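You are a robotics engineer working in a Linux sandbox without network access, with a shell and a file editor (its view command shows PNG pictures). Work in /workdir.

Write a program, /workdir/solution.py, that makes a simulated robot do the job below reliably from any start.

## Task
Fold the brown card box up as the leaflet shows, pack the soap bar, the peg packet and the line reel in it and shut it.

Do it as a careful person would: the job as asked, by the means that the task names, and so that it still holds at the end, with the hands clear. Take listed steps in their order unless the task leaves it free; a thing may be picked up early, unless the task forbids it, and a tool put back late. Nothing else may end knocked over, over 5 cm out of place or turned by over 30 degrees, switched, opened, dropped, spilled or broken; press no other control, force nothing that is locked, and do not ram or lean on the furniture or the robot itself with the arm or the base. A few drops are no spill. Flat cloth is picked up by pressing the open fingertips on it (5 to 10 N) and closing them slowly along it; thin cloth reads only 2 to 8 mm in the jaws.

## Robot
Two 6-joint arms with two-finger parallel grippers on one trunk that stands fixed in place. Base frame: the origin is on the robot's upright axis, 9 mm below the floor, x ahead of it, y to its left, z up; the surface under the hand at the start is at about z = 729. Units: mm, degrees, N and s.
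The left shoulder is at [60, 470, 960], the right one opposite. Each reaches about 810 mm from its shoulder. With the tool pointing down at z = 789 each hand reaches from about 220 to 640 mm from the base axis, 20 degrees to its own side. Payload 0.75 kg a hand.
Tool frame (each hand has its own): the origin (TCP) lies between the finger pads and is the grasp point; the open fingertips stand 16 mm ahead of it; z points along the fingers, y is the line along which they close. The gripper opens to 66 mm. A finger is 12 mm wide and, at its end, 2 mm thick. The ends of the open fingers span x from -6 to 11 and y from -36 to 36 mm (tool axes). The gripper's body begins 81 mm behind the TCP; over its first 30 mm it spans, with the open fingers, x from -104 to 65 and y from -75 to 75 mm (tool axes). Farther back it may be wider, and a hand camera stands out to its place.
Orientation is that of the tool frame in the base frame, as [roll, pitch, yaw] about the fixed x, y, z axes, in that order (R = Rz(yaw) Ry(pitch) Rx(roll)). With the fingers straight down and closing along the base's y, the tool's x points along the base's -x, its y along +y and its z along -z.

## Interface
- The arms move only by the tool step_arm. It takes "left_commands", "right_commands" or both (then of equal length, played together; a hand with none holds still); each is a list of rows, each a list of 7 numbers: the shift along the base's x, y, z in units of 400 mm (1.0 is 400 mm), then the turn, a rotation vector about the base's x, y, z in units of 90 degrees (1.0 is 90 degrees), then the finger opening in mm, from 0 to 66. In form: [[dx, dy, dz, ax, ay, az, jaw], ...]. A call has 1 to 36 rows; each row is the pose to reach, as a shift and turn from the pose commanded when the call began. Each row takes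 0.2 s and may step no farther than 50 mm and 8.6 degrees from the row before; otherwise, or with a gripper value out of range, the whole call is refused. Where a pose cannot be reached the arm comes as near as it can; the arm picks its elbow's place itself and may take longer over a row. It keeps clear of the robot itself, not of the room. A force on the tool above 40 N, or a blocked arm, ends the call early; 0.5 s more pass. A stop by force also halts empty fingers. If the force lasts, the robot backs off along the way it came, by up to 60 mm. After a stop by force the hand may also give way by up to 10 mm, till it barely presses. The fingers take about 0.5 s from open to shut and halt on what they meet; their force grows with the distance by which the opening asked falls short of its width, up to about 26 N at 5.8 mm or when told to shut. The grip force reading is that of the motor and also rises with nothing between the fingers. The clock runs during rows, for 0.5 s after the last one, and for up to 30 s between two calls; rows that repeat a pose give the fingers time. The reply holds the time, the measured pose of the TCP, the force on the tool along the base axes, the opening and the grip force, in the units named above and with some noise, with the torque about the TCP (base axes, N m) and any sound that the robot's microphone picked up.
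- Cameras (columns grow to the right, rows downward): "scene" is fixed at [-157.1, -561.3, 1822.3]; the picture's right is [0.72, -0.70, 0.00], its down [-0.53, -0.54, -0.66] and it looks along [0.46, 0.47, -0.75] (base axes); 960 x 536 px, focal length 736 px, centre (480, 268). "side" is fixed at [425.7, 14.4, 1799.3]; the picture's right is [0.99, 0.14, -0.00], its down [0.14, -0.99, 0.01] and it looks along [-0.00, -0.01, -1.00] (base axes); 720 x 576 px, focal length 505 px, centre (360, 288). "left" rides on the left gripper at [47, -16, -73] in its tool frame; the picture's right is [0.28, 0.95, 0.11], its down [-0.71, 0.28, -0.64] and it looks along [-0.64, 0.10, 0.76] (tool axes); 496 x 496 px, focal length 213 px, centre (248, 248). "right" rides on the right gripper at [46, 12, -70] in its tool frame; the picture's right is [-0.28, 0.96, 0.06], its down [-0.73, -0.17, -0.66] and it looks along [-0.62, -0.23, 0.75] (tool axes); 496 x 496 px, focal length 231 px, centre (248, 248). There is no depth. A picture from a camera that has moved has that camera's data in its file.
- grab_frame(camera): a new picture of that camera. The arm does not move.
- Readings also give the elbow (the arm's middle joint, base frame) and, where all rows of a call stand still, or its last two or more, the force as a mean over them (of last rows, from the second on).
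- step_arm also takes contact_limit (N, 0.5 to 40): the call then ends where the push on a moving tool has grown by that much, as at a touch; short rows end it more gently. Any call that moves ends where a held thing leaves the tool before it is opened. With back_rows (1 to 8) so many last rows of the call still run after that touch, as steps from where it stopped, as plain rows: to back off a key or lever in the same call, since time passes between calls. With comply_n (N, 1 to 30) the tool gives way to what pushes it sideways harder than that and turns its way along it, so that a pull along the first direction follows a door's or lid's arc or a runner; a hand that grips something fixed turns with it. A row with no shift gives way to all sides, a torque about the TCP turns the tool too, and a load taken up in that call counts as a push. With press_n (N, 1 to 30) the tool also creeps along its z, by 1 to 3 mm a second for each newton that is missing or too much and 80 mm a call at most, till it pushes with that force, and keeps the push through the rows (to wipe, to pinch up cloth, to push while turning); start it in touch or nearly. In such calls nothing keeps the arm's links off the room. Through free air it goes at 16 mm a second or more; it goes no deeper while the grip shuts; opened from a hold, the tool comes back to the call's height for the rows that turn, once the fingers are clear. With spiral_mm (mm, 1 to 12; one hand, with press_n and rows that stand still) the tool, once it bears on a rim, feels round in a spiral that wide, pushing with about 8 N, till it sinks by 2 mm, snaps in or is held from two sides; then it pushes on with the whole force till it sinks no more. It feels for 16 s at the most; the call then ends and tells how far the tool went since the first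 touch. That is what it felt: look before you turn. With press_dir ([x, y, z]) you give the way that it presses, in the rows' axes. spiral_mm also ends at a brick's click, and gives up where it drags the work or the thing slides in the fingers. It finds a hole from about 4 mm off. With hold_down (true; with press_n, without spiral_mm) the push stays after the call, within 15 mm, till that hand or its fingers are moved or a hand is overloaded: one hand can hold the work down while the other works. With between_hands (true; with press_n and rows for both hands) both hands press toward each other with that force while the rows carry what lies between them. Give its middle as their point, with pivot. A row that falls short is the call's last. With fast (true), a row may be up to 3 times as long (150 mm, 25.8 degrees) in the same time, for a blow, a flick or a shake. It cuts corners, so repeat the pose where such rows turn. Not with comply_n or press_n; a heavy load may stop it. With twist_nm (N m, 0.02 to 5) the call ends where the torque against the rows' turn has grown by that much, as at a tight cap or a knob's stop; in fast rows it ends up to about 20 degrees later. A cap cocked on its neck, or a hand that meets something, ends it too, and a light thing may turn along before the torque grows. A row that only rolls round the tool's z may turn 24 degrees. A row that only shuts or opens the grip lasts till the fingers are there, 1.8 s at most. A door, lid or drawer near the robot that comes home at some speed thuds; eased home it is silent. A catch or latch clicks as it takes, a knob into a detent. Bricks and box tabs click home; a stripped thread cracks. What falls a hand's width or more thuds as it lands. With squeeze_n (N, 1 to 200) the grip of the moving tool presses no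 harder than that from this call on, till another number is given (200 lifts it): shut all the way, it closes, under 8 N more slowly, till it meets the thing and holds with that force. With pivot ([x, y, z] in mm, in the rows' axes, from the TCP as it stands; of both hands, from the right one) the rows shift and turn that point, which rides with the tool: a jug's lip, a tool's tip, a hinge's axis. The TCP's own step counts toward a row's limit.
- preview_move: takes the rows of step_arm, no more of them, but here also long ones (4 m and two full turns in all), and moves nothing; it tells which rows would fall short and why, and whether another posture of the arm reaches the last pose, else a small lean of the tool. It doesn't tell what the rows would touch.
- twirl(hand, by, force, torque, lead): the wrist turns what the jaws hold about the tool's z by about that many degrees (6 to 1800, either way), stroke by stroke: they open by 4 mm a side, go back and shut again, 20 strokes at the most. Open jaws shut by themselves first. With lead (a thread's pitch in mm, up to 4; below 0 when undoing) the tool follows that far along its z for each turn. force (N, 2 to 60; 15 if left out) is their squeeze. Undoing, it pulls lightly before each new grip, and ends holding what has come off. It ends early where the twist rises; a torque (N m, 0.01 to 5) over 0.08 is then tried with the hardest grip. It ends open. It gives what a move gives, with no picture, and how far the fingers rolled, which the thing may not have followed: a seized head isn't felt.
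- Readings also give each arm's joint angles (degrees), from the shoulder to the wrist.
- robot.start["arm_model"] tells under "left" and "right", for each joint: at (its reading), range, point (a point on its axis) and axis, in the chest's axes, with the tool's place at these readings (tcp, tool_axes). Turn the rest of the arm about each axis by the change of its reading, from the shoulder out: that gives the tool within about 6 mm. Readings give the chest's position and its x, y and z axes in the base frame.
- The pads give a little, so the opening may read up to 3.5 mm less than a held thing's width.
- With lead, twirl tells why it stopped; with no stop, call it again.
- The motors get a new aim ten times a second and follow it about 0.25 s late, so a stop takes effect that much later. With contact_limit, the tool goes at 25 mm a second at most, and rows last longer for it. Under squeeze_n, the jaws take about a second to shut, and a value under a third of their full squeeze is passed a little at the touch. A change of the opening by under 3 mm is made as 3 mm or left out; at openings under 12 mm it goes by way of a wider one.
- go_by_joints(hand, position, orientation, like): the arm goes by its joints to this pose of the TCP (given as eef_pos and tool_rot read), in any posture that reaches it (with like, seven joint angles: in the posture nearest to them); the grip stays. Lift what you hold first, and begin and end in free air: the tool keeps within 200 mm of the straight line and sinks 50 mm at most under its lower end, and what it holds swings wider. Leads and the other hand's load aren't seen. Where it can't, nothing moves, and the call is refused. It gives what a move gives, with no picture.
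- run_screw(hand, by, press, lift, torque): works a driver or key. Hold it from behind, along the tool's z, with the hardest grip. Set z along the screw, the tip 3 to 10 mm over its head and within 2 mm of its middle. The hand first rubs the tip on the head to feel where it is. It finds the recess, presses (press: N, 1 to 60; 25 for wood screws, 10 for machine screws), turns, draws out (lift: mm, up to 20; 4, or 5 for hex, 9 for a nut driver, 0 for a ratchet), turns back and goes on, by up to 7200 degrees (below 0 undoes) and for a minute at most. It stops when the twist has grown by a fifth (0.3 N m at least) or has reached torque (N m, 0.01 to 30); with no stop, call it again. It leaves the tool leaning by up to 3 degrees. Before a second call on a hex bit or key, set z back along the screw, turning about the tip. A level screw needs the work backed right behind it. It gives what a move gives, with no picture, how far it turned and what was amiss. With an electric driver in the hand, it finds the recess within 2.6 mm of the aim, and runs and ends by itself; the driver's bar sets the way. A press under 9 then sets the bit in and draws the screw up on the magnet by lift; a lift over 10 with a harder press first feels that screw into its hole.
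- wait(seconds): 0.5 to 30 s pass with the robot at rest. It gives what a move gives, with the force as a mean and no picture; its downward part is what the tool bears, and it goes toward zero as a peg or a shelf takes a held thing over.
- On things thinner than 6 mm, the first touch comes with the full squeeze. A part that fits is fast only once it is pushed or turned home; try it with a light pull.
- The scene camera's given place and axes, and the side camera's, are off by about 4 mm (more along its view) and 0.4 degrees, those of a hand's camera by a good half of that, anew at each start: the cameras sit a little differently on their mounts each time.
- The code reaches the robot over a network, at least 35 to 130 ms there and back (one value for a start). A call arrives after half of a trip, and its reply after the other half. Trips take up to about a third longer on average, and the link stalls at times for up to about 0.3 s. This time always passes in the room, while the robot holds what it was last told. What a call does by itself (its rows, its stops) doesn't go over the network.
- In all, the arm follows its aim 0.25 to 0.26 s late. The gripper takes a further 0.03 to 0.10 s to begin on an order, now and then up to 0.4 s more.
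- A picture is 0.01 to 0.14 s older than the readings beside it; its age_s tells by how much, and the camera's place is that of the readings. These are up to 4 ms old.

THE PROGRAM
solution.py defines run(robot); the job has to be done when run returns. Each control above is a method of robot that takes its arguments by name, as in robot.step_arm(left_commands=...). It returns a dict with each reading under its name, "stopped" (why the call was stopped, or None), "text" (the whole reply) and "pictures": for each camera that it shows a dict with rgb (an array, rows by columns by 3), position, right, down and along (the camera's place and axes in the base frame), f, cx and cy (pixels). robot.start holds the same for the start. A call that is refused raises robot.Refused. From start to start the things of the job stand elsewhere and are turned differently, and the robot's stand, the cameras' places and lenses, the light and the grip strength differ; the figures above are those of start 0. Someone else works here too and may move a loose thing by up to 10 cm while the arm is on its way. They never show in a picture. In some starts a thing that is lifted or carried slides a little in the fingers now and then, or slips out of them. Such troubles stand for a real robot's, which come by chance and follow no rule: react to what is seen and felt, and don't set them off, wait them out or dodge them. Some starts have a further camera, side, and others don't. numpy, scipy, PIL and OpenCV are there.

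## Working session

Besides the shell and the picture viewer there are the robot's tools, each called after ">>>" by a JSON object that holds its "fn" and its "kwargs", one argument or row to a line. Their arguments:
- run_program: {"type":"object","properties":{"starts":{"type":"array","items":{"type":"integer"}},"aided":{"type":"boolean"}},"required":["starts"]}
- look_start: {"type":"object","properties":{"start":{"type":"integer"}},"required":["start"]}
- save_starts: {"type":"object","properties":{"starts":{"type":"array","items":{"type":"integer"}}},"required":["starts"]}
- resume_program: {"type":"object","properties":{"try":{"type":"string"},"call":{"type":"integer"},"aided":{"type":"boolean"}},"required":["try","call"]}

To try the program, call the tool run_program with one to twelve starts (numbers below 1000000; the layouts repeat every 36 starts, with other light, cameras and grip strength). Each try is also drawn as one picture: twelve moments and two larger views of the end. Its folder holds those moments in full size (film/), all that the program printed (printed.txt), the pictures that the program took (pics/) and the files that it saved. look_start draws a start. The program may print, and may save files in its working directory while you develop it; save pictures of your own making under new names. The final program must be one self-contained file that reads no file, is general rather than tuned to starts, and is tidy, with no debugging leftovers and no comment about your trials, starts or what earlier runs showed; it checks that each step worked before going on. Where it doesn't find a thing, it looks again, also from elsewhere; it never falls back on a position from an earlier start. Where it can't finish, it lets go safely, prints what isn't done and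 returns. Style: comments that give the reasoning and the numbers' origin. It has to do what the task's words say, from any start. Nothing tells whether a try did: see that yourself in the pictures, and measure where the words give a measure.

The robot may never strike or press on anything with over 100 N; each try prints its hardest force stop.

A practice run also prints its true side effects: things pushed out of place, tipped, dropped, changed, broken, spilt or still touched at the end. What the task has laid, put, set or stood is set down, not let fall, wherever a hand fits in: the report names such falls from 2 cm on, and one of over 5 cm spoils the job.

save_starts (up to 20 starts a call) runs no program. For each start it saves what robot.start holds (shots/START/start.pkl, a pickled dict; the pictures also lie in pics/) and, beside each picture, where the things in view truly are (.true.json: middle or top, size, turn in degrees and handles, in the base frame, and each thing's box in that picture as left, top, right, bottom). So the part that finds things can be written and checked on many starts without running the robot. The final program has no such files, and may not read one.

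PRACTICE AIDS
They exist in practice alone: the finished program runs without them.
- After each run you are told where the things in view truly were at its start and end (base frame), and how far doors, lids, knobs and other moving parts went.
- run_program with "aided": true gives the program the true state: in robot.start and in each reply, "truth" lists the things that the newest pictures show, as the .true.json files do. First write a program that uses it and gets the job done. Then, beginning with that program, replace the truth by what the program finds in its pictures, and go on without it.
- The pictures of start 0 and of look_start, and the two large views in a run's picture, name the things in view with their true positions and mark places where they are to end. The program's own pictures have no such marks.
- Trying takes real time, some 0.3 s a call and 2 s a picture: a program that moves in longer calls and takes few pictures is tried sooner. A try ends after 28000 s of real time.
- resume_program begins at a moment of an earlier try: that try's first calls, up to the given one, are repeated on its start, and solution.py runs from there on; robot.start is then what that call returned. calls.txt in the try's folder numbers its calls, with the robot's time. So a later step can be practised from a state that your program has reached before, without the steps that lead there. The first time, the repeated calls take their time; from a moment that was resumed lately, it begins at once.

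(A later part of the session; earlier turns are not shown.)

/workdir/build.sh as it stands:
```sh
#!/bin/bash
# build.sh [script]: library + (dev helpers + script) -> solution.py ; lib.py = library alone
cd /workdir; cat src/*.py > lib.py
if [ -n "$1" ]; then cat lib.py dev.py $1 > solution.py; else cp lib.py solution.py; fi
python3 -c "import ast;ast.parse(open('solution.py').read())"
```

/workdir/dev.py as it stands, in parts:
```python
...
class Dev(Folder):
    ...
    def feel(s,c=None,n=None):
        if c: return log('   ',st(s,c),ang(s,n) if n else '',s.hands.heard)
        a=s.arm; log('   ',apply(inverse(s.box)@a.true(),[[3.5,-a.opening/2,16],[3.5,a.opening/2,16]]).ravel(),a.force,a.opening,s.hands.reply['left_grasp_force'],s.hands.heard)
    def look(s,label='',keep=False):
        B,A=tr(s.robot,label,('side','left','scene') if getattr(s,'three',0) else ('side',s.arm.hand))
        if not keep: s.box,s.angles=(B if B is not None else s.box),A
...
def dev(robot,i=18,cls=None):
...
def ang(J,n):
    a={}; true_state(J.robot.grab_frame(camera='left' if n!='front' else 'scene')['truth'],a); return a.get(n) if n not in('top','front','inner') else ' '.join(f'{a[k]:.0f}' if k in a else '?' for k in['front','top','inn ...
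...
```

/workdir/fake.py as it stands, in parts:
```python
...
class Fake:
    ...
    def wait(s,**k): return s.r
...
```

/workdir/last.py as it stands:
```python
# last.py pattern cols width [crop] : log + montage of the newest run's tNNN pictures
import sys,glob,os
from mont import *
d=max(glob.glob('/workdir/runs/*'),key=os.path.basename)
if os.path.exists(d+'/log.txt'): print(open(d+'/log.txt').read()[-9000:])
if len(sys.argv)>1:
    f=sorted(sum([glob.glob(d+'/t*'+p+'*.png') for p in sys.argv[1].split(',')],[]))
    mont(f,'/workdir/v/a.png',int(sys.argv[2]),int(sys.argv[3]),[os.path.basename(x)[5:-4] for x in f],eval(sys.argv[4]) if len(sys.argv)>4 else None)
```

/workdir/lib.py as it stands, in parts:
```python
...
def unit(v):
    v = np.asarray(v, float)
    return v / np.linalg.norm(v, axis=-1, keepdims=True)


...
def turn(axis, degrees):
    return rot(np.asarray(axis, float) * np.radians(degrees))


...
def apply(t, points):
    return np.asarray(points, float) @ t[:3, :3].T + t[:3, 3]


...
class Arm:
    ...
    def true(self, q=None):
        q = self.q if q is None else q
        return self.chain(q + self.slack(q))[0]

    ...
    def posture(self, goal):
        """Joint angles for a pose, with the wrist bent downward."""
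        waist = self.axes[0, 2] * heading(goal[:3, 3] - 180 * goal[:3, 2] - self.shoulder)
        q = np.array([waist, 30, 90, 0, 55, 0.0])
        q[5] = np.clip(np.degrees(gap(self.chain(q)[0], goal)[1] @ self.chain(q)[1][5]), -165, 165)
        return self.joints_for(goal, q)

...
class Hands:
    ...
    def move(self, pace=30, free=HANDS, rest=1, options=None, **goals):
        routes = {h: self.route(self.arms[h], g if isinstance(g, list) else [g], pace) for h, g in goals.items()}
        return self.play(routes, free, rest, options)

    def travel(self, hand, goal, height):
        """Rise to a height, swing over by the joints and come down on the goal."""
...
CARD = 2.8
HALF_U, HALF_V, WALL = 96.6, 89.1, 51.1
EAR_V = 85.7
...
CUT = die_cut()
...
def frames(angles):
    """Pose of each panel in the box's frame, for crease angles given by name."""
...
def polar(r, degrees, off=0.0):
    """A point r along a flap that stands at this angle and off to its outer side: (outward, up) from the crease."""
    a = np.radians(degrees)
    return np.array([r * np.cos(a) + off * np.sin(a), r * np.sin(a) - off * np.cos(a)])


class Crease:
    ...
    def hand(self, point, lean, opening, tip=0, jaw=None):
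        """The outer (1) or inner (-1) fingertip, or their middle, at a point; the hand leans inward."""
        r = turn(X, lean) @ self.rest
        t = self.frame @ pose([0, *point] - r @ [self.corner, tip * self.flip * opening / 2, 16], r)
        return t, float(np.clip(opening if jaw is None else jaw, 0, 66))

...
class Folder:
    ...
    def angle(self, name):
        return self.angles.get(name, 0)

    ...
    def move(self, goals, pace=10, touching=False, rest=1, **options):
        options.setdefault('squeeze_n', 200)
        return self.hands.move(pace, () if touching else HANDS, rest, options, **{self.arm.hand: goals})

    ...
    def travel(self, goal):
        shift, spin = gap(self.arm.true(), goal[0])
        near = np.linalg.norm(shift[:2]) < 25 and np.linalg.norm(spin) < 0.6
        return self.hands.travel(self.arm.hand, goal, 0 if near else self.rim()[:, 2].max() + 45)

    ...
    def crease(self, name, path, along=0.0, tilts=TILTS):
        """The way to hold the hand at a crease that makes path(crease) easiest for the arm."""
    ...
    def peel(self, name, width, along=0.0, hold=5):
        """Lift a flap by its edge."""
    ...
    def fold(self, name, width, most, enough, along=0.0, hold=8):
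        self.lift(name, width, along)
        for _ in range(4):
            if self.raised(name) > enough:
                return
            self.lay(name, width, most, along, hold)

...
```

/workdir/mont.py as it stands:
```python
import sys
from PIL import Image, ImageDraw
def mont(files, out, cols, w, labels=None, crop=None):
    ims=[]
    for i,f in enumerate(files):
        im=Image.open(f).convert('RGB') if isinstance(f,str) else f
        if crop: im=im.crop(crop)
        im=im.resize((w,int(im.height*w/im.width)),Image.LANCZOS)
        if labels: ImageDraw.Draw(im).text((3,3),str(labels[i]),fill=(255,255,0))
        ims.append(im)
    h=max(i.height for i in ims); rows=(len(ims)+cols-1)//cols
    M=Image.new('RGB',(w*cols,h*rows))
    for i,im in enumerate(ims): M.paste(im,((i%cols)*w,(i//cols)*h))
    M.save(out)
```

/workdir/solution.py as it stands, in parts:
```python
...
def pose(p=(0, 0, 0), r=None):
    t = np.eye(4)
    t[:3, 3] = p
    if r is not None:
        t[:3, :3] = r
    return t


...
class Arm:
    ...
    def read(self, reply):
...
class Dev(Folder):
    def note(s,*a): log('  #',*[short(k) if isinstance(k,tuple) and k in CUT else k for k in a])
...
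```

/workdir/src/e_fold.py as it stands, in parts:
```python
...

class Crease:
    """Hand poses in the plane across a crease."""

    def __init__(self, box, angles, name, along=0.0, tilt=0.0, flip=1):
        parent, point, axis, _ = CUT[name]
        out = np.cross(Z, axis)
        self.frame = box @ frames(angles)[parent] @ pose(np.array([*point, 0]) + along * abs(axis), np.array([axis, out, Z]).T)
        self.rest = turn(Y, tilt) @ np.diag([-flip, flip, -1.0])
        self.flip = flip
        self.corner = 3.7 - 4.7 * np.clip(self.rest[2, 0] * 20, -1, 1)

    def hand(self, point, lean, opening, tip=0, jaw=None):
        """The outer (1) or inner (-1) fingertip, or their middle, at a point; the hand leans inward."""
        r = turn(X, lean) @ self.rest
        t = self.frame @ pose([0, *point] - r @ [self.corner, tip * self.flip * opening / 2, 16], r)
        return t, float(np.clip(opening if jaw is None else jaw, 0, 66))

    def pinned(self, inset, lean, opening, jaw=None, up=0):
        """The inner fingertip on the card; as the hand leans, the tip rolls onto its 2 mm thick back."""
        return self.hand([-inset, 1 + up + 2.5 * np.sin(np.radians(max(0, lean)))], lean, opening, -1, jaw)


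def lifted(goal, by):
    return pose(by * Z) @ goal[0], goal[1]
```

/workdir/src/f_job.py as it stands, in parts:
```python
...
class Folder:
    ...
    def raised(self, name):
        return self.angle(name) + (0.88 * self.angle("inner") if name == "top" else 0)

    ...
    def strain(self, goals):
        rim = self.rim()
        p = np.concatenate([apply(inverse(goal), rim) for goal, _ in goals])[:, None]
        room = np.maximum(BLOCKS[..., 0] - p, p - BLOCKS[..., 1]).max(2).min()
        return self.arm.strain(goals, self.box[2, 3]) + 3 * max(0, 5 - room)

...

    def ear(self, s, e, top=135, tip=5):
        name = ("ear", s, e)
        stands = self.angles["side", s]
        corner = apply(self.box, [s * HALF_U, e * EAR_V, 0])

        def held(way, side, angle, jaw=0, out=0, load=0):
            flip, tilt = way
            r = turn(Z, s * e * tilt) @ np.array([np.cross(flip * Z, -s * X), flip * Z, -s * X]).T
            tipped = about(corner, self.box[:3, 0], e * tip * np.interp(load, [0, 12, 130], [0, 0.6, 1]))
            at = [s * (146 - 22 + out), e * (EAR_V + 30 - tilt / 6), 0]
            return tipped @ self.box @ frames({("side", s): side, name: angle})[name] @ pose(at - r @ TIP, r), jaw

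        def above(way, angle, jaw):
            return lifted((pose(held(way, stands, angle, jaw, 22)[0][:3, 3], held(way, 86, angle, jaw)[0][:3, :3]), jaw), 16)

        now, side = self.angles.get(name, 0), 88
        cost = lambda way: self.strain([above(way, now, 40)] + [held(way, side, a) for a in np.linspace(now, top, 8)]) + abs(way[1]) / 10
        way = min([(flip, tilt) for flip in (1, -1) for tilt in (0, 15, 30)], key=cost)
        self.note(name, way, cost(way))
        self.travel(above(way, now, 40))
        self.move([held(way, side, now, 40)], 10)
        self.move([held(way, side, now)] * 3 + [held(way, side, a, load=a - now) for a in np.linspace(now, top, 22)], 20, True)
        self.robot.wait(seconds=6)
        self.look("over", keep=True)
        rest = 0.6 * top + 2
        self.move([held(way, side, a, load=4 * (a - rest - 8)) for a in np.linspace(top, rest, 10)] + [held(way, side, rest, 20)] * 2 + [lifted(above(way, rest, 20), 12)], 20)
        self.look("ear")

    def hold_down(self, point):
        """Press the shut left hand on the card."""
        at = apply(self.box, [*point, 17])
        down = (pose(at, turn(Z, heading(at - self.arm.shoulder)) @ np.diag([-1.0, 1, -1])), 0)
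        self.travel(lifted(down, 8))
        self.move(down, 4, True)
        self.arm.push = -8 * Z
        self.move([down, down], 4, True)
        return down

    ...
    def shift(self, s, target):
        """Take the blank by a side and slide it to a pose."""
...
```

View /workdir/v/a.png

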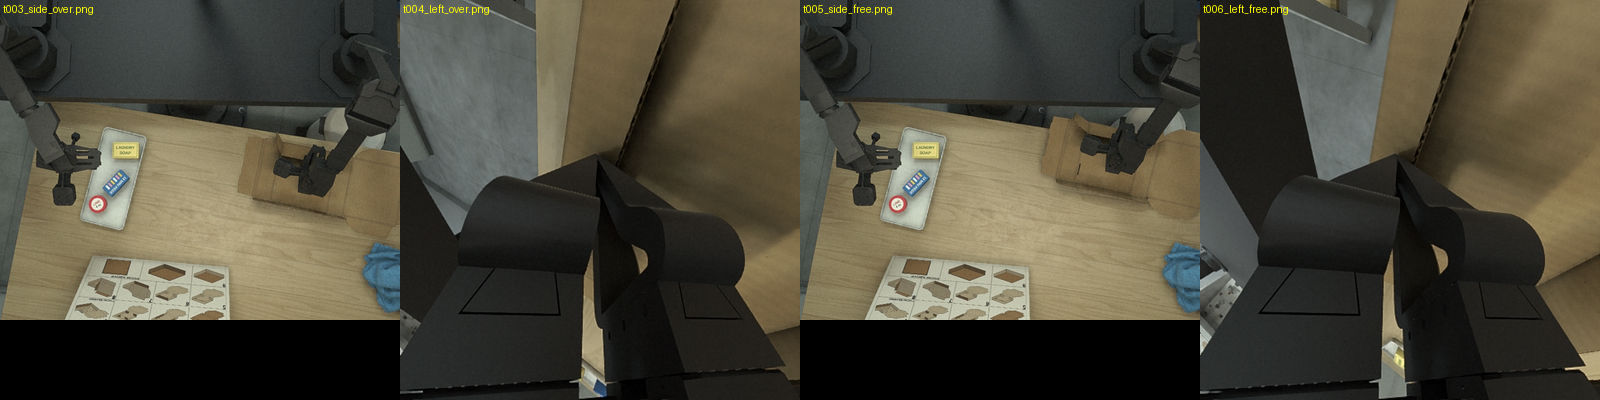

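```bash
cd /workdir
cat > x/g4.py <<'E'
def press(J,name,width,most,lean=40,d=20):
    a0=J.angle(name)
    at=lambda c,a,up=0:c.hand(polar(width+up,a,CARD)+polar(d,lean+23-90),lean,0)
    c=J.crease(name,lambda c:[at(c,a) for a in (a0,120,most)])
    J.travel(at(c,a0-3,10)); J.move(at(c,a0-1),4,True); J.arm.push=-4*Z
    for a in (95,115,135): J.move([at(c,a-10),at(c,a)],5,True,0); J.feel(c,name)
    for f in (4,7,10,13):
        J.arm.push=-f*Z; J.move([at(c,most)]*2,5,True); J.feel(c,name)
        if J.arm.true()[2,3]<at(c,most)[0][2,3]+1.5: break
    J.move([at(c,most)]*35,5,True); J.feel(c,name); J.look('over',keep=True)
    J.arm.push=0*Z; J.move([at(c,a,3) for a in (135,120,105,95)]+[at(c,95,35)]); J.look('free')
def main(robot):
    J=dev(robot); J.look('begin')
    for s in (-1,1): press(J,('side',s),WALL,149)
E
./build.sh x/g4.py
```

```text
(no output)
```

>>> {"fn": "resume_program", "kwargs": {
  "try": "050_start18",
  "call": 196,
  "aided": true
}}

```text
start 18: the program ran to its end; ended at 396 s after 42 calls; force stops 0; side effects: none; picture: runs/070_start18/film.png
truly, at the start (base frame, mm): brown card box middle [392.0, 46.0, 720.0], turned -4.0 degrees; soap bar middle [319.0, -212.0, 734.0], turned 91.0 degrees; brown card box inside top [392.0, 48.0, 721.0], turned -4.0 degrees; peg packet middle [422.0, -238.0, 734.0], turned -42.0 degrees; line reel middle [489.0, -291.0, 734.0], turned 123.0 degrees; small white tray middle [406.0, -248.0, 725.0], turned -103.0 degrees; brown card box inner wall middle [381.0, -126.0, 720.0], turned to -0.0 degrees (shut 90.0, open 0.0); brown card box left side middle [270.0, 54.0, 720.0], turned to 0.0 degrees (shut 90.0, open 0.0); brown card box wall top middle [382.0,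 -97.0, 720.0], turned to -0.0 degrees (shut 90.0, open 0.0); brown card box back wall middle [399.0, 161.0, 720.0], turned to -0.0 degrees (shut 90.0, open 0.0); brown card box left back ear middle [278.0, 168.0, 720.0], turned to 0.0 degrees (shut 90.0, open 0.0); brown card box front wall middle [384.0, -69.0, 720.0], turned to -0.0 degrees (shut 90.0, open 0.0); brown card box left front ear middle [263.0, -61.0, 720.0], turned to -0.0 degrees (shut 90.0, open 0.0); brown card box right side middle [514.0, 38.0, 720.0], turned to 0.0 degrees (shut 90.0, open 0.0); brown card box right front ear middle [506.0, -77.0, 720.0], turned to -0.0 degrees (shut 90.0, open 0.0); brown card box right back ear middle [521.0, 152.0, 720.0], turned to 0.0 degrees (shut 90.0, open 0.0)
truly, at the end (base frame, mm): brown card box middle [394.0, 351.0, 720.0], turned -11.0 degrees; soap bar middle [319.0, -212.0, 734.0], turned 91.0 degrees; brown card box inside top [395.0, 353.0, 721.0], turned -11.0 degrees; peg packet middle [422.0, -238.0, 734.0], turned -42.0 degrees; line reel middle [489.0, -291.0, 734.0], turned 123.0 degrees; brown card box right side middle [489.0, 333.0, 745.0], turned to 91.3 degrees (shut 90.0, open 0.0); brown card box right front ear middle [480.0, 220.0, 746.0], turned to -23.7 degrees (shut 90.0, open 0.0); brown card box right back ear middle [521.0, 441.0, 746.0], turned to -23.9 degrees (shut 90.0, open 0.0); brown card box front wall middle [373.0, 238.0, 720.0], turned to 0.1 degrees (shut 90.0, open 0.0); brown card box back wall middle [415.0, 464.0, 720.0], turned to -0.0 degrees (shut 90.0, open 0.0); brown card box wall top middle [368.0, 210.0, 720.0], turned to -0.1 degrees (shut 90.0, open 0.0); brown card box left side middle [298.0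, 369.0, 745.0], turned to 86.2 degrees (shut 90.0, open 0.0); brown card box inner wall middle [363.0, 182.0, 720.0], turned to -0.0 degrees (shut 90.0, open 0.0); brown card box left front ear middle [272.0, 257.0, 745.0], turned to -9.6 degrees (shut 90.0, open 0.0); brown card box right lid wing middle [546.0, 554.0, 720.0], turned to 0.1 degrees (shut 90.0, open 0.0); brown card box left back ear middle [314.0, 482.0, 745.0], turned to -9.6 degrees (shut 90.0, open 0.0)
truly, parts that move: brown card box inner wall turns from 90 (shut) to 0 (open) degrees: -0 at the start, -0 to -0 on the way, -0 at the end; brown card box left side turns from 90 (shut) to 0 (open) degrees: 0 at the start, 0 to 145.8 on the way, 86.2 at the end; brown card box wall top turns from 90 (shut) to 0 (open) degrees: -0 at the start, -0.1 to -0 on the way, -0.1 at the end; brown card box back wall turns from 90 (shut) to 0 (open) degrees: -0 at the start, -0 to -0 on the way, -0 at the end; brown card box left back ear turns from 90 (shut) to 0 (open) degrees: 0 at the start, -23.4 to 0 on the way, -9.6 at the end; brown card box front wall turns from 90 (shut) to 0 (open) degrees: -0 at the start, -0 to 0.1 on the way, 0.1 at the end; brown card box left front ear turns from 90 (shut) to 0 (open) degrees: -0 at the start, -23.1 to -0 on the way, -9.6 at the end; brown card box right side turns from 90 (shut) to 0 (open) degrees: 0 at the start, 0 to 154.4 on the way, 91.3 at the end
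```

```bash
cd /workdir && python3 last.py side,left,right 4 400 | cut -c1-190 ; cat $(ls -d runs/* | tail -1)/printed.txt | cut -c1-300
```

```text
resumed 345_98_65_152 [344.6  98.3  65.  151.7]
196 begin [389.7 349.7 720. ] yaw -10.9 tilt 0 s-=82.7 e--=-8.6 e-+=-8.6 s+=81.3 e+-=-1.3 e++=-1.3
  # crease s- 0.2 (0, -1)
    in 16.5,41.4 out 16.5,41.4 (68.3) F [-7.3  1.8  9.3] o 0.0 g 25.3 96.3 
    in -0.4,36.8 out -0.4,36.8 (90.6) F [-6.4  1.9  6.7] o 0.0 g 25.5 116.2 
    in -15.2,26.7 out -15.2,26.7 (119.6) F [-8.8  2.8  5.7] o 0.0 g 25.8 136.5 
    in -22.1,21.2 out -22.1,21.2 (136.1) F [-12.1   4.1  14.7] o 0.0 g 25.8 144.7 
    in -22.8,20.4 out -22.8,20.4 (138.2) F [-8.8  2.4 10.7] o 0.0 g 25.5 145.8 
210 over [392.2 349.  719.9] yaw -10.8 tilt 0 s-=145.8 e--=-23.1 e-+=-23.4 s+=81.2 e+-=-1.3 e++=-1.3
213 free [402.4 348.3 719.9] yaw -9.7 tilt 0 s-=86.4 e--=-9.7 e-+=-9.6 s+=81.1 e+-=-1.3 e++=-1.3
  # crease s+ 4.3 (18, 1)
    in 19.5,42.5 out 19.5,42.5 (65.3) F [ 7.9 -2.   4.1] o 0.0 g 25.5 93.9 
    in -0.7,36.7 out -0.7,36.7 (91.0) F [ 4.4 -2.2  2.1] o 0.0 g 25.6 118.7 
    in -15.3,27.7 out -15.3,27.7 (119.0) F [ 5.2 -1.6  5.6] o 0.0 g 25.5 135.8 
    in -19.0,25.0 out -19.0,25.0 (127.2) F [ 7.  -1.1 11.6] o 0.0 g 25.6 140.8 
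    in -20.4,23.2 out -20.4,23.2 (131.4) F [ 5.5 -0.7 11.2] o 0.0 g 25.4 143.3 
    in -21.9,21.4 out -21.9,21.4 (135.7) F [ 6.3 -0.5 12.9] o 0.0 g 25.6 145.4 
    in -24.3,19.6 out -24.3,19.6 (141.1) F [ 4.   1.8 15.5] o 0.0 g 25.4 147.6 
    in -27.2,14.4 out -27.2,14.4 (152.1) F [ 2.9  1.4 13.7] o 0.0 g 25.6 154.3 
233 over [398.  349.  719.9] yaw -10.1 tilt 0 s-=86.2 e--=-9.6 e-+=-9.6 s+=154.4 e+-=-51.5 e++=-51.9
236 free [394.4 350.9 719.9] yaw -10.6 tilt 0 s-=86.2 e--=-9.6 e-+=-9.6 s+=91.3 e+-=-23.7 e++=-23.9
```

```bash
cd /workdir
python3 - <<'E'
p='src/f_job.py'; s=open(p).read()
s=s.replace('''    def ear(self, s, e, top=135, tip=5):''','''    def press(self, name, width, most, along=0.0, lean=40):
        """Bend a standing flap far over with the back of the shut fingers; their push also holds the blank."""
        begin = self.raised(name)
        at = lambda c, angle, up=0: c.hand(polar(width + up, angle, CARD) + polar(20, lean - 67), lean, 0)
        c = self.crease(name, lambda c: [at(c, angle) for angle in (begin, 120, most)], along)
        self.travel(at(c, begin - 3, 10))
        self.move(at(c, begin - 1), 4, True)
        self.arm.push = -4 * Z
        self.move([at(c, angle) for angle in np.linspace(begin, most, 9)], 8, True)
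        for force in (6, 8, 9, 10, 11, 12, 12, 13, 13, 14, 14):
            if self.arm.true()[2, 3] < at(c, most)[0][2, 3] + 1:
                break
            self.arm.push = -force * Z
            self.move([at(c, most)] * 2, 5, True)
        self.note(force)
        self.arm.push = -4 * Z
        self.move([at(c, most)] * 34, 5, True)
        self.feel(c, name)
        self.arm.push = 0 * Z
        self.move([at(c, angle, 3) for angle in np.linspace(most, 0.6 * most + 5, 5)] + [at(c, 0.6 * most + 5, 35)])
        self.look("pressed")

    def ear(self, s, e, top=146, tip=5):''').replace("self.angles.get(name, 0), 88","self.angles.get(name, 0), 90")
open(p,'w').write(s)
E
sed -n '/^def main/,$p' runs/052_start18/solution.py;  sed -n '/^def main/,$p' runs/062_start18/solution.py;  cut -c1-150 runs/062_start18/log.txt | grep -v "#" 
cat > x/g5.py <<'E'
def main(robot):
    J=dev(robot); J.look('begin')
    if J.fake:
        J.box=pose([408,335,720]); J.look=lambda *a,**k:0; J.angles={('side',1):90,('side',-1):88,**{('ear',s,e):-23 for s in (1,-1) for e in (1,-1)}}
    J.press(('side',-1),WALL,153)
    J.shift(1,pose([408,335,J.box[2,3]]))
    for e in (1,-1):
        for s in (1,-1): J.ear(s,e)
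E
./build.sh x/g5.py;python3 fake.py 18 | tail -5; cut -c1-200 /tmp/fk/log.txt | grep "#\|FAIL"
```

```text
def main(robot):
    J=dev(robot); J.look('begin')
    J.shift(1,pose([405,330,J.box[2,3]]))
    for s,e in ((1,-1),(1,1),(-1,1),(-1,-1)): J.ear(s,e)
    J.fold('inner',49.7,160,86)
def main(robot):
    J=dev(robot); J.look('begin')
    J.fold('top',56.5,165,86)
    for i in range(2): J.peel('front',52.5,hold=8)
resumed 454_66_50_162 [454.4  65.5  50.3 162.5]
239 begin [399.1 339.  719.8] yaw -2.4 tilt 0 front=0.8 s-=84.1 e--=78.9 e-+=78.5 s+=76.7 e+-=78.7 e++=79.8
    in -3.0,0.8 out 54.0,-2.7 (-2.9) F [ 5.8 -7.4 14.2] o 57.1 g 7.9  
    in -2.2,1.8 out 31.0,36.9 (50.0) F [ 3.1 -7.  14.8] o 48.3 g 0.0 [-0.1, 5.8, -1.0] 
253 free [399.3 347.5 719.8] yaw -3.2 tilt 0 top=5.9 inner=-1.0 s-=84.0 e--=78.7 e-+=78.3 s+=76.7 e+-=78.6 e++=79.6
    in -6.4,1.2 out 54.8,-1.0 (-1.0) F [ 1.2 -2.5 17.3] o 61.2 g 8.7  
    in -2.1,4.1 out 32.2,42.2 (52.7) F [ 2.3 -6.7 16.2] o 51.3 g 3.6 [-0.1, 41.1, 14.8] 
267 free [399.3 354.6 719.8] yaw -3.3 tilt 0 top=19.4 inner=2.5 s-=84.0 e--=78.6 e-+=78.1 s+=76.7 e+-=78.5 e++=79.4
    in -10.0,1.3 out 49.1,-1.2 (-1.3) F [ 1.7 -2.6 17.6] o 59.2 g 8.8  
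    in -6.2,3.4 out 26.4,39.0 (55.9) F [ 2.6 -6.8 18.4] o 48.3 g 5.9 [-0.0, 64.5, 15.6] 
278 free [399.9 364.1 719.9] yaw -3.5 tilt 0 top=34.9 inner=4.3 s-=84.0 e--=78.5 e-+=78.0 s+=76.7 e+-=78.3 e++=79.3
    in -11.8,3.1 out -5.5,9.3 (120.8) F [-3.7 -6.6 19.3] o 8.8 g 3.2 [-0.0, 130.1, 7.8] 
288 laid [399.7 370.9 719.8] yaw -3.8 tilt 0 top=76.4 inner=4.9 s-=83.9 e--=78.7 e-+=77.9 s+=76.7 e+-=78.6 e++=79.3
    in -47.8,2.5 out -32.6,11.5 (160.5) F [-0.2 -4.3 17.7] o 17.7 g 0.1 [0.0, 154.7, 10.6] 
301 laid [399.1 375.4 720. ] yaw -4.0 tilt 0 top=92.4 inner=5.0 s-=83.1 e--=78.8 e-+=77.9 s+=76.7 e+-=78.7 e++=79.2
    in -5.8,1.5 out 51.6,-1.3 (-1.4) F [ 2.8 -5.3 16.7] o 57.5 g 8.4  
    in -4.6,3.9 out 27.9,39.6 (54.8) F [-2.2 -6.8 20. ] o 48.3 g 5.3 [48.8, 96.9, 3.4] 
313 free [399.8 388.5 719.9] yaw -4.1 tilt 0 front=24.6 top=92.9 inner=3.7 s-=81.6 e--=78.9 e-+=77.8 s+=76.7 e+-=78.8 e++=79.1
    in -14.8,1.4 out 44.0,-1.0 (-1.3) F [-2.8  0.8 24.6] o 58.8 g 5.4  
    in -12.5,3.6 out 15.5,33.6 (65.3) F [-4.8 -2.4 22.1] o 41.1 g 4.0 [92.7, 68.7, 3.3] 
327 free [402.7 404.1 719.8] yaw -4.1 tilt 0 front=53.0 top=75.3 inner=3.3 s-=81.7 e--=81.3 e-+=77.7 s+=79.5 e+-=79.7 e++=79.0
18 ok 31 121
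  # crease s- 0.3 (0, 1)
  # 6
  # crease s+ 0.2 (0, -1)
  # e++ (-1, 0) 0.0
  # e-+ (-1, 30) 3.0
  # e+- (1, 0) 0.0
  # e-- (1, 0) 0.0
```

```bash
cd /workdir && cat >> x/g5.py <<'E'
    if J.fake: return
    J.fold('top',56.5,150,74)
    for i in range(2): J.peel('front',52.5,hold=8)
E
./build.sh x/g5.py
```

```text
(no output)
```

>>> {"fn": "resume_program", "kwargs": {
  "try": "070_start18",
  "call": 236,
  "aided": true
}}

```text
start 18: the program ran to its end; ended at 492 s after 42 calls; force stops 0; side effects: none; picture: runs/071_start18/film.png
truly, at the start (base frame, mm): brown card box middle [392.0, 46.0, 720.0], turned -4.0 degrees; soap bar middle [319.0, -212.0, 734.0], turned 91.0 degrees; brown card box inside top [392.0, 48.0, 721.0], turned -4.0 degrees; peg packet middle [422.0, -238.0, 734.0], turned -42.0 degrees; line reel middle [489.0, -291.0, 734.0], turned 123.0 degrees; small white tray middle [406.0, -248.0, 725.0], turned -103.0 degrees; brown card box inner wall middle [381.0, -126.0, 720.0], turned to -0.0 degrees (shut 90.0, open 0.0); brown card box left side middle [270.0, 54.0, 720.0], turned to 0.0 degrees (shut 90.0, open 0.0); brown card box wall top middle [382.0, -97.0, 720.0], turned to -0.0 degrees (shut 90.0, open 0.0); brown card box back wall middle [399.0, 161.0, 720.0], turned to -0.0 degrees (shut 90.0, open 0.0); brown card box left back ear middle [278.0, 168.0, 720.0], turned to 0.0 degrees (shut 90.0, open 0.0); brown card box front wall middle [384.0, -69.0, 720.0], turned to -0.0 degrees (shut 90.0, open 0.0); brown card box left front ear middle [263.0, -61.0, 720.0], turned to -0.0 degrees (shut 90.0, open 0.0); brown card box right side middle [514.0, 38.0, 720.0], turned to 0.0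 degrees (shut 90.0, open 0.0); brown card box right front ear middle [506.0, -77.0, 720.0], turned to -0.0 degrees (shut 90.0, open 0.0); brown card box right back ear middle [521.0, 152.0, 720.0], turned to 0.0 degrees (shut 90.0, open 0.0)
truly, at the end (base frame, mm): brown card box middle [554.0, 288.0, 720.0], turned 62.0 degrees; soap bar middle [319.0, -212.0, 734.0], turned 91.0 degrees; brown card box inside top [553.0, 289.0, 721.0], turned 62.0 degrees; peg packet middle [422.0, -238.0, 734.0], turned -42.0 degrees; line reel middle [489.0, -291.0, 734.0], turned 123.0 degrees; brown card box left back ear middle [442.0, 268.0, 748.0], turned to 83.2 degrees (shut 90.0, open 0.0); brown card box left side middle [507.0, 201.0, 745.0], turned to 84.5 degrees (shut 90.0, open 0.0); brown card box back wall middle [453.0, 342.0, 720.0], turned to -0.0 degrees (shut 90.0, open 0.0); brown card box right back ear middle [497.0, 410.0, 746.0], turned to 35.7 degrees (shut 90.0, open 0.0); brown card box left lid wing middle [301.0, 298.0, 720.0], turned to 0.0 degrees (shut 90.0, open 0.0); brown card box lid middle [357.0, 394.0, 720.0], turned to 0.0 degrees (shut 90.0, open 0.0); brown card box right side middle [600.0, 373.0, 745.0], turned to 88.6 degrees (shut 90.0, open 0.0); brown card box left front ear middle [601.0, 137.0, 744.0], turned to -22.6 degrees (shut 90.0, open 0.0); brown card box front wall middle [655.0, 233.0, 720.0], turned to 0.0 degrees (shut 90.0, open 0.0); brown card box right lid wing middle [407.0, 494.0, 720.0], turned to 0.1 degrees (shut 90.0, open 0.0); small white tray middle [406.0, -248.0, 725.0], turned -103.0 degrees
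truly, parts that move: brown card box inner wall turns from 90 (shut) to 0 (open) degrees: -0 at the start, -0 to -0 on the way, -0 at the end; brown card box left side turns from 90 (shut) to 0 (open) degrees: 0 at the start, 0 to 152 on the way, 84.5 at the end; brown card box wall top turns from 90 (shut) to 0 (open) degrees: -0 at the start, -0.1 to -0 on the way, 0 at the end; brown card box back wall turns from 90 (shut) to 0 (open) degrees: -0 at the start, -1.6 to -0 on the way, -0 at the end; brown card box left back ear turns from 90 (shut) to 0 (open) degrees: 0 at the start, -44.7 to 141 on the way, 83.2 at the end; brown card box front wall turns from 90 (shut) to 0 (open) degrees: -0 at the start, -0 to 0.8 on the way, 0 at the end; brown card box left front ear turns from 90 (shut) to 0 (open) degrees: -0 at the start, -44.3 to -0 on the way, -22.6 at the end; brown card box right side turns from 90 (shut) to 0 (open) degrees: 0 at the start, 0 to 154.4 on the way, 88.6 at the end
```

```bash
cd /workdir && python3 last.py side 6 300 | cut -c1-150 | grep -v "# crease"; cat $(ls -d runs/* | tail -1)/printed.txt | cut -c1-300
```

```text
resumed 396_100_65_161 [395.7 100.1  65.  161.3]
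236 begin [394.4 350.9 719.9] yaw -10.6 tilt 0 s-=86.2 e--=-9.6 e-+=-9.6 s+=91.3 e+-=-23.7 e++=-23.9
  # 10
    in -27.7,16.0 out -27.7,16.0 (149.9) F [-6.   2.4 11.3] o 0.0 g 26.0 152.0 
248 pressed [404.1 349.5 719.8] yaw -9.6 tilt 0 s-=90.8 e--=-22.7 e-+=-22.9 s+=91.1 e+-=-23.7 e++=-23.9
255 shifted [409.6 335.4 719.8] yaw -0.5 tilt 0 s-=90.6 e--=-22.7 e-+=-22.9 s+=91.3 e+-=-23.7 e++=-23.9
  # e++ (-1, 0) 0.0
263 over [546.7 295.2 719.7] yaw 66.2 tilt 0 front=0.7 s-=90.6 e--=-22.7? e-+=-22.9 s+=92.0 e+-=-23.7 e++=78.7
266 ear [546.2 297.3 719.8] yaw 65.9 tilt 0 front=0.7? s-=90.5 e--=-22.7? e-+=-22.9 s+=88.6 e+-=-23.7 e++=35.7
  # e-+ (1, 0) 0.0
273 over [553.4 286.8 719.9] yaw 62.0 tilt 0 s-=87.6 e--=-22.6 e-+=141.0 s+=88.6 e+-=-23.7? e++=35.7
276 ear [554.1 287.7 719.9] yaw 61.6 tilt 0 s-=84.5 e--=-22.6 e-+=83.2 s+=88.6 e+-=-23.7? e++=35.7
  # e+- (-1, 0) 112.0
FAILED the left arm does not reach [710. 331. 801.]
```

```bash
cd /workdir
python3 - <<'E'
p='src/f_job.py'; s=open(p).read()
a=s.index('    def ear(self'); b=s.index('    def hold_down')
s=s[:a]+'''    def ear(self, s, e, far=-14):
        """One fingertip pins the flat wall just beyond the ear's sweep; the other finger swings the ear round."""
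        spot = lambda p: apply(self.box, [s * (HALF_U - p[0]), e * (EAR_V + p[1]), 0])
        pin = np.array([46, 47])

        def held(flip, p, up=0):
            line = spot(p) - spot(pin)
            return Plane(spot(pin), unit(line), flip).hand([0, 1 + up], 5, np.linalg.norm(line), -1)

        sweep = [(-15, 21), (-2, 24), (10, 25), (21, 22), (30, 15), (38, 8), (43, 0), (43, far / 2), (43, far)]
        cost = lambda flip: self.strain([held(flip, p) for p in sweep]) + abs(self.arm.posture(held(flip, sweep[0])[0])[0] - self.arm.q).max() / 200
        flip = min((1, -1), key=cost)
        self.note(("ear", s, e), flip, cost(flip))
        self.pin(held(flip, sweep[0]), 12)
        for p in sweep[1:]:
            self.move([held(flip, p)], 5, True)
            self.note(p, ang(self, ("ear", s, e)), self.arm.opening)
        self.robot.wait(seconds=6)
        self.look("over", keep=True)
        self.move([held(flip, p) for p in sweep[:2:-1]], 5, True, 0)
        self.arm.push = 0 * Z
        self.move([held(flip, sweep[3], 8), held(flip, sweep[3], 65)], 15)
        self.look("ear")

'''+s[b:]
open(p,'w').write(s)
p='src/e_fold.py'; s=open(p).read()
a=s.index('class Crease'); b=s.index('    def hand(self')
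s=s[:a]+'''class Plane:
    """Hand poses in an upright plane."""

    def __init__(self, origin, out, flip=1, tilt=0.0, up=Z):
        self.frame = pose(origin, np.array([np.cross(out, up), out, up]).T)
        self.rest = turn(Y, tilt) @ np.diag([-flip, flip, -1.0])
        self.flip = flip
        self.corner = 3.7 - 4.7 * np.clip(self.rest[2, 0] * 20, -1, 1)

'''+s[b:]
s=s.replace('''def lifted(goal''','''def Crease(box, angles, name, along=0.0, tilt=0.0, flip=1):
    """The plane across a crease."""
    parent, point, axis, _ = CUT[name]
    t = box @ frames(angles)[parent]
    return Plane(apply(t, np.array([*point, 0]) + along * abs(axis)), t[:3, :3] @ np.cross(Z, axis), flip, tilt, t[:3, 2])


def lifted(goal''')
open(p,'w').write(s)
E
cat > x/g5.py <<'E'
def main(robot):
    J=dev(robot); J.look('begin')
    if J.fake:
        J.box=pose([408,335,720]); J.look=lambda *a,**k:0; J.angles={('side',1):90,('side',-1):88,**{('ear',s,e):-23 for s in (1,-1) for e in (1,-1)}}
    for e in (1,-1):
        for s in (1,-1): J.ear(s,e)
E
./build.sh x/g5.py;python3 fake.py 18 | tail -5; cut -c1-200 /tmp/fk/log.txt | grep "# e\|FAIL"
```

```text
18 ok 56 97
  # e++ -1 0.3114682020081914
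  # e-+ -1 5.473647076990138
  # e+- 1 0.24136600235407699
  # e-- -1 0.32072377332953644
```

>>> {"fn": "resume_program", "kwargs": {
  "try": "071_start18",
  "call": 255,
  "aided": true
}}

```text
start 18: the program ran to its end; ended at 569 s after 116 calls; force stops 0; side effects: none; picture: runs/072_start18/film.png
truly, at the start (base frame, mm): brown card box middle [392.0, 46.0, 720.0], turned -4.0 degrees; soap bar middle [319.0, -212.0, 734.0], turned 91.0 degrees; brown card box inside top [392.0, 48.0, 721.0], turned -4.0 degrees; peg packet middle [422.0, -238.0, 734.0], turned -42.0 degrees; line reel middle [489.0, -291.0, 734.0], turned 123.0 degrees; small white tray middle [406.0, -248.0, 725.0], turned -103.0 degrees; brown card box inner wall middle [381.0, -126.0, 720.0], turned to -0.0 degrees (shut 90.0, open 0.0); brown card box left side middle [270.0, 54.0, 720.0], turned to 0.0 degrees (shut 90.0, open 0.0); brown card box wall top middle [382.0, -97.0, 720.0], turned to -0.0 degrees (shut 90.0, open 0.0); brown card box back wall middle [399.0, 161.0, 720.0], turned to -0.0 degrees (shut 90.0, open 0.0); brown card box left back ear middle [278.0, 168.0, 720.0], turned to 0.0 degrees (shut 90.0, open 0.0); brown card box front wall middle [384.0, -69.0, 720.0], turned to -0.0 degrees (shut 90.0, open 0.0); brown card box left front ear middle [263.0, -61.0, 720.0], turned to -0.0 degrees (shut 90.0, open 0.0); brown card box right side middle [514.0, 38.0, 720.0], turned to 0.0 degrees (shut 90.0, open 0.0); brown card box right front ear middle [506.0, -77.0, 720.0], turned to -0.0 degrees (shut 90.0, open 0.0); brown card box right back ear middle [521.0, 152.0, 720.0], turned to 0.0 degrees (shut 90.0, open 0.0)
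truly, at the end (base frame, mm): brown card box middle [462.0, 352.0, 720.0], turned -7.0 degrees; soap bar middle [319.0, -212.0, 734.0], turned 91.0 degrees; brown card box inside top [462.0, 354.0, 721.0], turned -7.0 degrees; peg packet middle [422.0, -238.0, 734.0], turned -42.0 degrees; line reel middle [489.0, -291.0, 734.0], turned 123.0 degrees; brown card box left front ear middle [355.0, 249.0, 745.0], turned to 3.7 degrees (shut 90.0, open 0.0); brown card box wall top middle [445.0, 209.0, 720.0], turned to 1.1 degrees (shut 90.0, open 0.0); brown card box front wall middle [449.0, 238.0, 720.0], turned to 0.0 degrees (shut 90.0, open 0.0); brown card box inner wall middle [442.0, 181.0, 721.0], turned to 0.2 degrees (shut 90.0, open 0.0); brown card box left side middle [367.0, 363.0, 745.0], turned to 90.9 degrees (shut 90.0, open 0.0); brown card box right front ear middle [542.0, 227.0, 745.0], turned to 3.2 degrees (shut 90.0, open 0.0); brown card box right side middle [557.0, 341.0, 745.0], turned to 91.0 degrees (shut 90.0, open 0.0); small white tray middle [406.0, -248.0, 725.0], turned -103.0 degrees; brown card box left back ear middle [383.0, 476.0, 745.0], turned to 5.1 degrees (shut 90.0, open 0.0); brown card box back wall middle [476.0, 466.0, 720.0], turned to -0.0 degrees (shut 90.0, open 0.0); brown card box right back ear middle [569.0, 454.0, 745.0], turned to 3.3 degrees (shut 90.0, open 0.0)
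truly, parts that move: brown card box inner wall turns from 90 (shut) to 0 (open) degrees: -0 at the start, -0 to 0.3 on the way, 0.2 at the end; brown card box left side turns from 90 (shut) to 0 (open) degrees: 0 at the start, 0 to 152 on the way, 90.9 at the end; brown card box wall top turns from 90 (shut) to 0 (open) degrees: -0 at the start, -0.1 to 2.6 on the way, 1.1 at the end; brown card box back wall turns from 90 (shut) to 0 (open) degrees: -0 at the start, -3.7 to 0.8 on the way, -0 at the end; brown card box left back ear turns from 90 (shut) to 0 (open) degrees: 0 at the start, -44.7 to 26.5 on the way, 5.1 at the end; brown card box front wall turns from 90 (shut) to 0 (open) degrees: -0 at the start, -3.4 to 0.8 on the way, 0 at the end; brown card box left front ear turns from 90 (shut) to 0 (open) degrees: -0 at the start, -44.3 to 24.3 on the way, 3.7 at the end; brown card box right side turns from 90 (shut) to 0 (open) degrees: 0 at the start, 0 to 100.9 on the way, 91 at the end
```

```bash
cd /workdir && python3 last.py side 6 300 | cut -c1-150 | grep -v "# crease"; cat $(ls -d runs/* | tail -1)/printed.txt | cut -c1-300
```

```text
resumed 433_102_68_161 [433.2 101.9  68.2 160.9]
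255 begin [409.6 335.4 719.8] yaw -0.5 tilt 0 s-=90.6 e--=-22.7 e-+=-22.9 s+=91.3 e+-=-23.7 e++=-23.9
  # e++ -1 0.20678632576225972
  # (-2, 24) -0.4 52.4
  # (10, 25) 20.9 42.8
  # (21, 22) 24.0 36.4
  # (30, 15) 25.5 36.0
  # (38, 8) 26.4 39.1
  # (43, 0) 26.7 47.3
  # (43, -7.0) 25.9 53.7
  # (43, -14) 2.8 61.2
280 over [330.4 400.2 719.7] yaw -35.3 tilt 0 front=0.7 s-=90.2 e--=-22.7? e-+=-22.9 s+=95.2 e+-=-23.6 e++=2.8
284 ear [327.6 401.3 719.8] yaw -35.4 tilt 0 front=0.7? s-=90.1 e--=-22.7? e-+=-22.9 s+=91.3 e+-=-23.6 e++=3.7
  # e-+ 1 1.8428774262774414
  # (-2, 24) -1.8 52.4
  # (10, 25) 19.7 42.5
  # (21, 22) 23.8 37.4
  # (30, 15) 25.7 36.0
  # (38, 8) 26.5 39.1
  # (43, 0) 26.3 46.9
  # (43, -7.0) 10.8 54.4
  # (43, -14) 5.0 61.5
307 over [436.2 410.1 719.7] yaw 2.3 tilt 0 s-=93.8 e--=-22.6 e-+=5.0 s+=90.7 e+-=-23.6? e++=3.5
311 ear [437.2 409.5 719.7] yaw 2.6 tilt 0 s-=90.8 e--=-22.6 e-+=5.3 s+=90.7 e+-=-23.6? e++=3.5
  # e+- 1 0.6224137931031144
  # (-2, 24) 1.3 52.7
  # (10, 25) 19.5 42.8
  # (21, 22) 22.8 37.1
  # (30, 15) 23.5 36.7
  # (38, 8) 24.6 39.8
  # (43, 0) 24.7 46.9
  # (43, -7.0) 23.1 53.4
  # (43, -14) 4.1 61.5
336 over [365.5 369.2 720.2] yaw 27.1 tilt 0 front=-1.0 top=0.8 s-=90.5 e--=-22.6 e-+=5.1 s+=99.1 e+-=4.1 e++=3.5
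340 ear [359.6 368.7 719.7] yaw 28.0 tilt 0 s-=90.5 e--=-22.5 e-+=5.1 s+=91.4 e+-=3.4 e++=3.4
  # e-- -1 0.17673027941357605
  # (-2, 24) 3.4 52.4
  # (10, 25) 20.1 43.9
  # (21, 22) 22.7 37.1
  # (30, 15) 24.2 36.0
  # (38, 8) 24.3 39.4
  # (43, 0) 23.9 47.6
  # (43, -7.0) 22.9 53.7
  # (43, -14) 2.5 61.2
365 over [461.7 350.9 719.8] yaw -6.7 tilt 0 top=1.2 s-=95.2 e--=2.5 e-+=5.1 s+=91.1 e+-=3.3 e++=3.3
369 ear [462.1 352.  719.8] yaw -6.8 tilt 0 top=1.1 s-=90.9 e--=3.7 e-+=5.1 s+=91.0 e+-=3.2 e++=3.3
```

```bash
cd /workdir
python3 - <<'E'
p='src/f_job.py'; s=open(p).read()
o=open('runs/071_start18/solution.py').read()
cut=lambda s:(s.index('    def ear(self'),s.index('    def hold_down'))
a,b=cut(s); c,d=cut(o)
s=s[:a]+o[c:d].replace("self.angles.get(name, 0), 90","self.angles.get(name, 0), 82")+s[b:]
s=s.replace('''        self.move([held(way, side, now, 40)], 10)
        self.move([held(way, side, now)] * 3 +''','''        self.move([held(way, stands, now, 40)], 10)
        self.move([held(way, stands, now)] * 3 +''')
s=s.replace("+ [held(way, side, rest, 20)] * 2 +","+ [held(way, 91, rest)] * 2 + [held(way, 91, rest, 20)] * 2 +")
open(p,'w').write(s)
E
./build.sh x/g5.py;python3 fake.py 18 | tail -5; cut -c1-200 /tmp/fk/log.txt | grep "# e\|FAIL"
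```

```text
18 ok 20 91
  # e++ (-1, 0) 0.0
  # e-+ (-1, 30) 3.0
  # e+- (1, 0) 0.0
  # e-- (1, 30) 3.0
```

>>> {"fn": "resume_program", "kwargs": {
  "try": "071_start18",
  "call": 255,
  "aided": true
}}

```text
start 18: the program ran to its end; ended at 559 s after 43 calls; force stops 0; side effects: none; picture: runs/073_start18/film.png
truly, at the start (base frame, mm): brown card box middle [392.0, 46.0, 720.0], turned -4.0 degrees; soap bar middle [319.0, -212.0, 734.0], turned 91.0 degrees; brown card box inside top [392.0, 48.0, 721.0], turned -4.0 degrees; peg packet middle [422.0, -238.0, 734.0], turned -42.0 degrees; line reel middle [489.0, -291.0, 734.0], turned 123.0 degrees; small white tray middle [406.0, -248.0, 725.0], turned -103.0 degrees; brown card box inner wall middle [381.0, -126.0, 720.0], turned to -0.0 degrees (shut 90.0, open 0.0); brown card box left side middle [270.0, 54.0, 720.0], turned to 0.0 degrees (shut 90.0, open 0.0); brown card box wall top middle [382.0, -97.0, 720.0], turned to -0.0 degrees (shut 90.0, open 0.0); brown card box back wall middle [399.0, 161.0, 720.0], turned to -0.0 degrees (shut 90.0, open 0.0); brown card box left back ear middle [278.0, 168.0, 720.0], turned to 0.0 degrees (shut 90.0, open 0.0); brown card box front wall middle [384.0, -69.0, 720.0], turned to -0.0 degrees (shut 90.0, open 0.0); brown card box left front ear middle [263.0, -61.0, 720.0], turned to -0.0 degrees (shut 90.0, open 0.0); brown card box right side middle [514.0, 38.0, 720.0], turned to 0.0 degrees (shut 90.0, open 0.0); brown card box right front ear middle [506.0, -77.0, 720.0], turned to -0.0 degrees (shut 90.0, open 0.0); brown card box right back ear middle [521.0, 152.0, 720.0], turned to 0.0 degrees (shut 90.0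, open 0.0)
truly, at the end (base frame, mm): brown card box middle [421.0, 329.0, 720.0], turned 2.0 degrees; soap bar middle [319.0, -212.0, 734.0], turned 91.0 degrees; peg packet middle [422.0, -238.0, 734.0], turned -42.0 degrees; line reel middle [489.0, -291.0, 734.0], turned 123.0 degrees; brown card box left front ear middle [355.0, 239.0, 747.0], turned to 86.0 degrees (shut 90.0, open 0.0); brown card box left side middle [323.0, 325.0, 745.0], turned to 86.0 degrees (shut 90.0, open 0.0); brown card box front wall middle [425.0, 214.0, 720.0], turned to 0.7 degrees (shut 90.0, open 0.0); brown card box wall top middle [426.0, 185.0, 720.0], turned to 0.1 degrees (shut 90.0, open 0.0); brown card box inner wall middle [427.0, 157.0, 721.0], turned to -0.0 degrees (shut 90.0, open 0.0); brown card box right front ear middle [494.0, 243.0, 748.0], turned to 85.1 degrees (shut 90.0, open 0.0); brown card box left back ear middle [348.0, 414.0, 747.0], turned to 85.9 degrees (shut 90.0, open 0.0); brown card box right side middle [520.0, 332.0, 745.0], turned to 83.8 degrees (shut 90.0, open 0.0); brown card box back wall middle [417.0, 443.0, 720.0], turned to -0.1 degrees (shut 90.0, open 0.0); brown card box right back ear middle [489.0, 420.0, 748.0], turned to 83.3 degrees (shut 90.0, open 0.0); small white tray middle [406.0, -248.0, 725.0], turned -103.0 degrees; brown card box left lid wing middle [301.0, 552.0, 720.0], turned to 0.0 degrees (shut 90.0, open 0.0)
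truly, parts that move: brown card box inner wall turns from 90 (shut) to 0 (open) degrees: -0 at the start, -0 to -0 on the way, -0 at the end; brown card box left side turns from 90 (shut) to 0 (open) degrees: 0 at the start, 0 to 90.6 on the way, 86 at the end; brown card box wall top turns from 90 (shut) to 0 (open) degrees: -0 at the start, -0 to 0.1 on the way, 0.1 at the end; brown card box back wall turns from 90 (shut) to 0 (open) degrees: -0 at the start, -1.7 to 1.2 on the way, -0.1 at the end; brown card box left back ear turns from 90 (shut) to 0 (open) degrees: 0 at the start, -22.9 to 145.6 on the way, 85.9 at the end; brown card box front wall turns from 90 (shut) to 0 (open) degrees: -0 at the start, -0 to 1.3 on the way, 0.7 at the end; brown card box left front ear turns from 90 (shut) to 0 (open) degrees: -0 at the start, -22.7 to 145.6 on the way, 86 at the end; brown card box right side turns from 90 (shut) to 0 (open) degrees: 0 at the start, 0 to 91.3 on the way, 83.8 at the end
```

```bash
cd /workdir && python3 last.py side 6 300 | cut -c1-150 | grep -v "# crease"; cat $(ls -d runs/* | tail -1)/printed.txt | cut -c1-300
```

```text
resumed 433_102_68_161 [433.2 101.9  68.2 160.9]
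255 begin [409.6 335.4 719.8] yaw -0.5 tilt 0 s-=90.6 e--=-22.7 e-+=-22.9 s+=91.3 e+-=-23.7 e++=-23.9
  # e++ (-1, 0) 0.0
263 over [415.2 326.7 719.8] yaw 3.0 tilt 0 front=0.7 s-=90.5 e--=-22.7? e-+=-22.9 s+=78.4 e+-=-22.9 e++=141.6
266 ear [415.1 327.4 719.7] yaw 3.9 tilt 0 front=0.7 s-=90.5 e--=-22.7? e-+=-22.9 s+=84.0 e+-=-20.0 e++=83.6
  # e-+ (-1, 15) 17.844469139602456
273 over [415.8 323.7 719.8] yaw 3.0 tilt 0 front=0.9 s-=82.9 e--=-22.6 e-+=145.6 s+=84.0 e+-=-20.0? e++=83.4
276 ear [414.6 325.  719.8] yaw 2.3 tilt 0 front=0.7 s-=86.6 e--=-22.6 e-+=86.0 s+=84.0 e+-=-20.0? e++=83.4
  # e+- (1, 0) 0.939183064073859
283 over [419.  327.7 719.9] yaw 0.8 tilt 0 front=0.7 s-=86.6 e--=-22.6 e-+=85.9 s+=78.2 e+-=144.3 e++=83.4
286 ear [419.4 325.7 719.8] yaw 1.1 tilt 0 front=0.7 s-=86.6 e--=-22.6 e-+=85.9 s+=83.8 e+-=85.2 e++=83.4
  # e-- (1, 30) 3.0
293 over [420.8 329.2 719.7] yaw 1.5 tilt 0 front=0.7 s-=81.8 e--=145.6 e-+=85.9 s+=83.8 e+-=85.1 e++=83.3
296 ear [421.  328.7 719.7] yaw 2.0 tilt 0 front=0.7 s-=86.0 e--=86.0 e-+=85.9 s+=83.8 e+-=85.1 e++=83.3
```

```bash
cd /workdir
sed -i 's/held(way, 91, rest)\] \* 2 + \[held(way, 91, rest, 20)/held(way, 97, rest)] * 2 + [held(way, 97, rest, 20)/; s/        a = 92$/        a = 93/; s/        a = 87$/        a = 90/' src/f_job.py
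cat > x/g5.py <<'E'
def main(robot):
    J=dev(robot); J.look('begin')
    for s in (-1,1): J.shift(s,pose([400,320,J.box[2,3]]))
    J.fold('top',56.5,150,74)
    for i in range(2): J.peel('front',52.5,hold=8)
E
./build.sh x/g5.py
```

```text
(no output)
```

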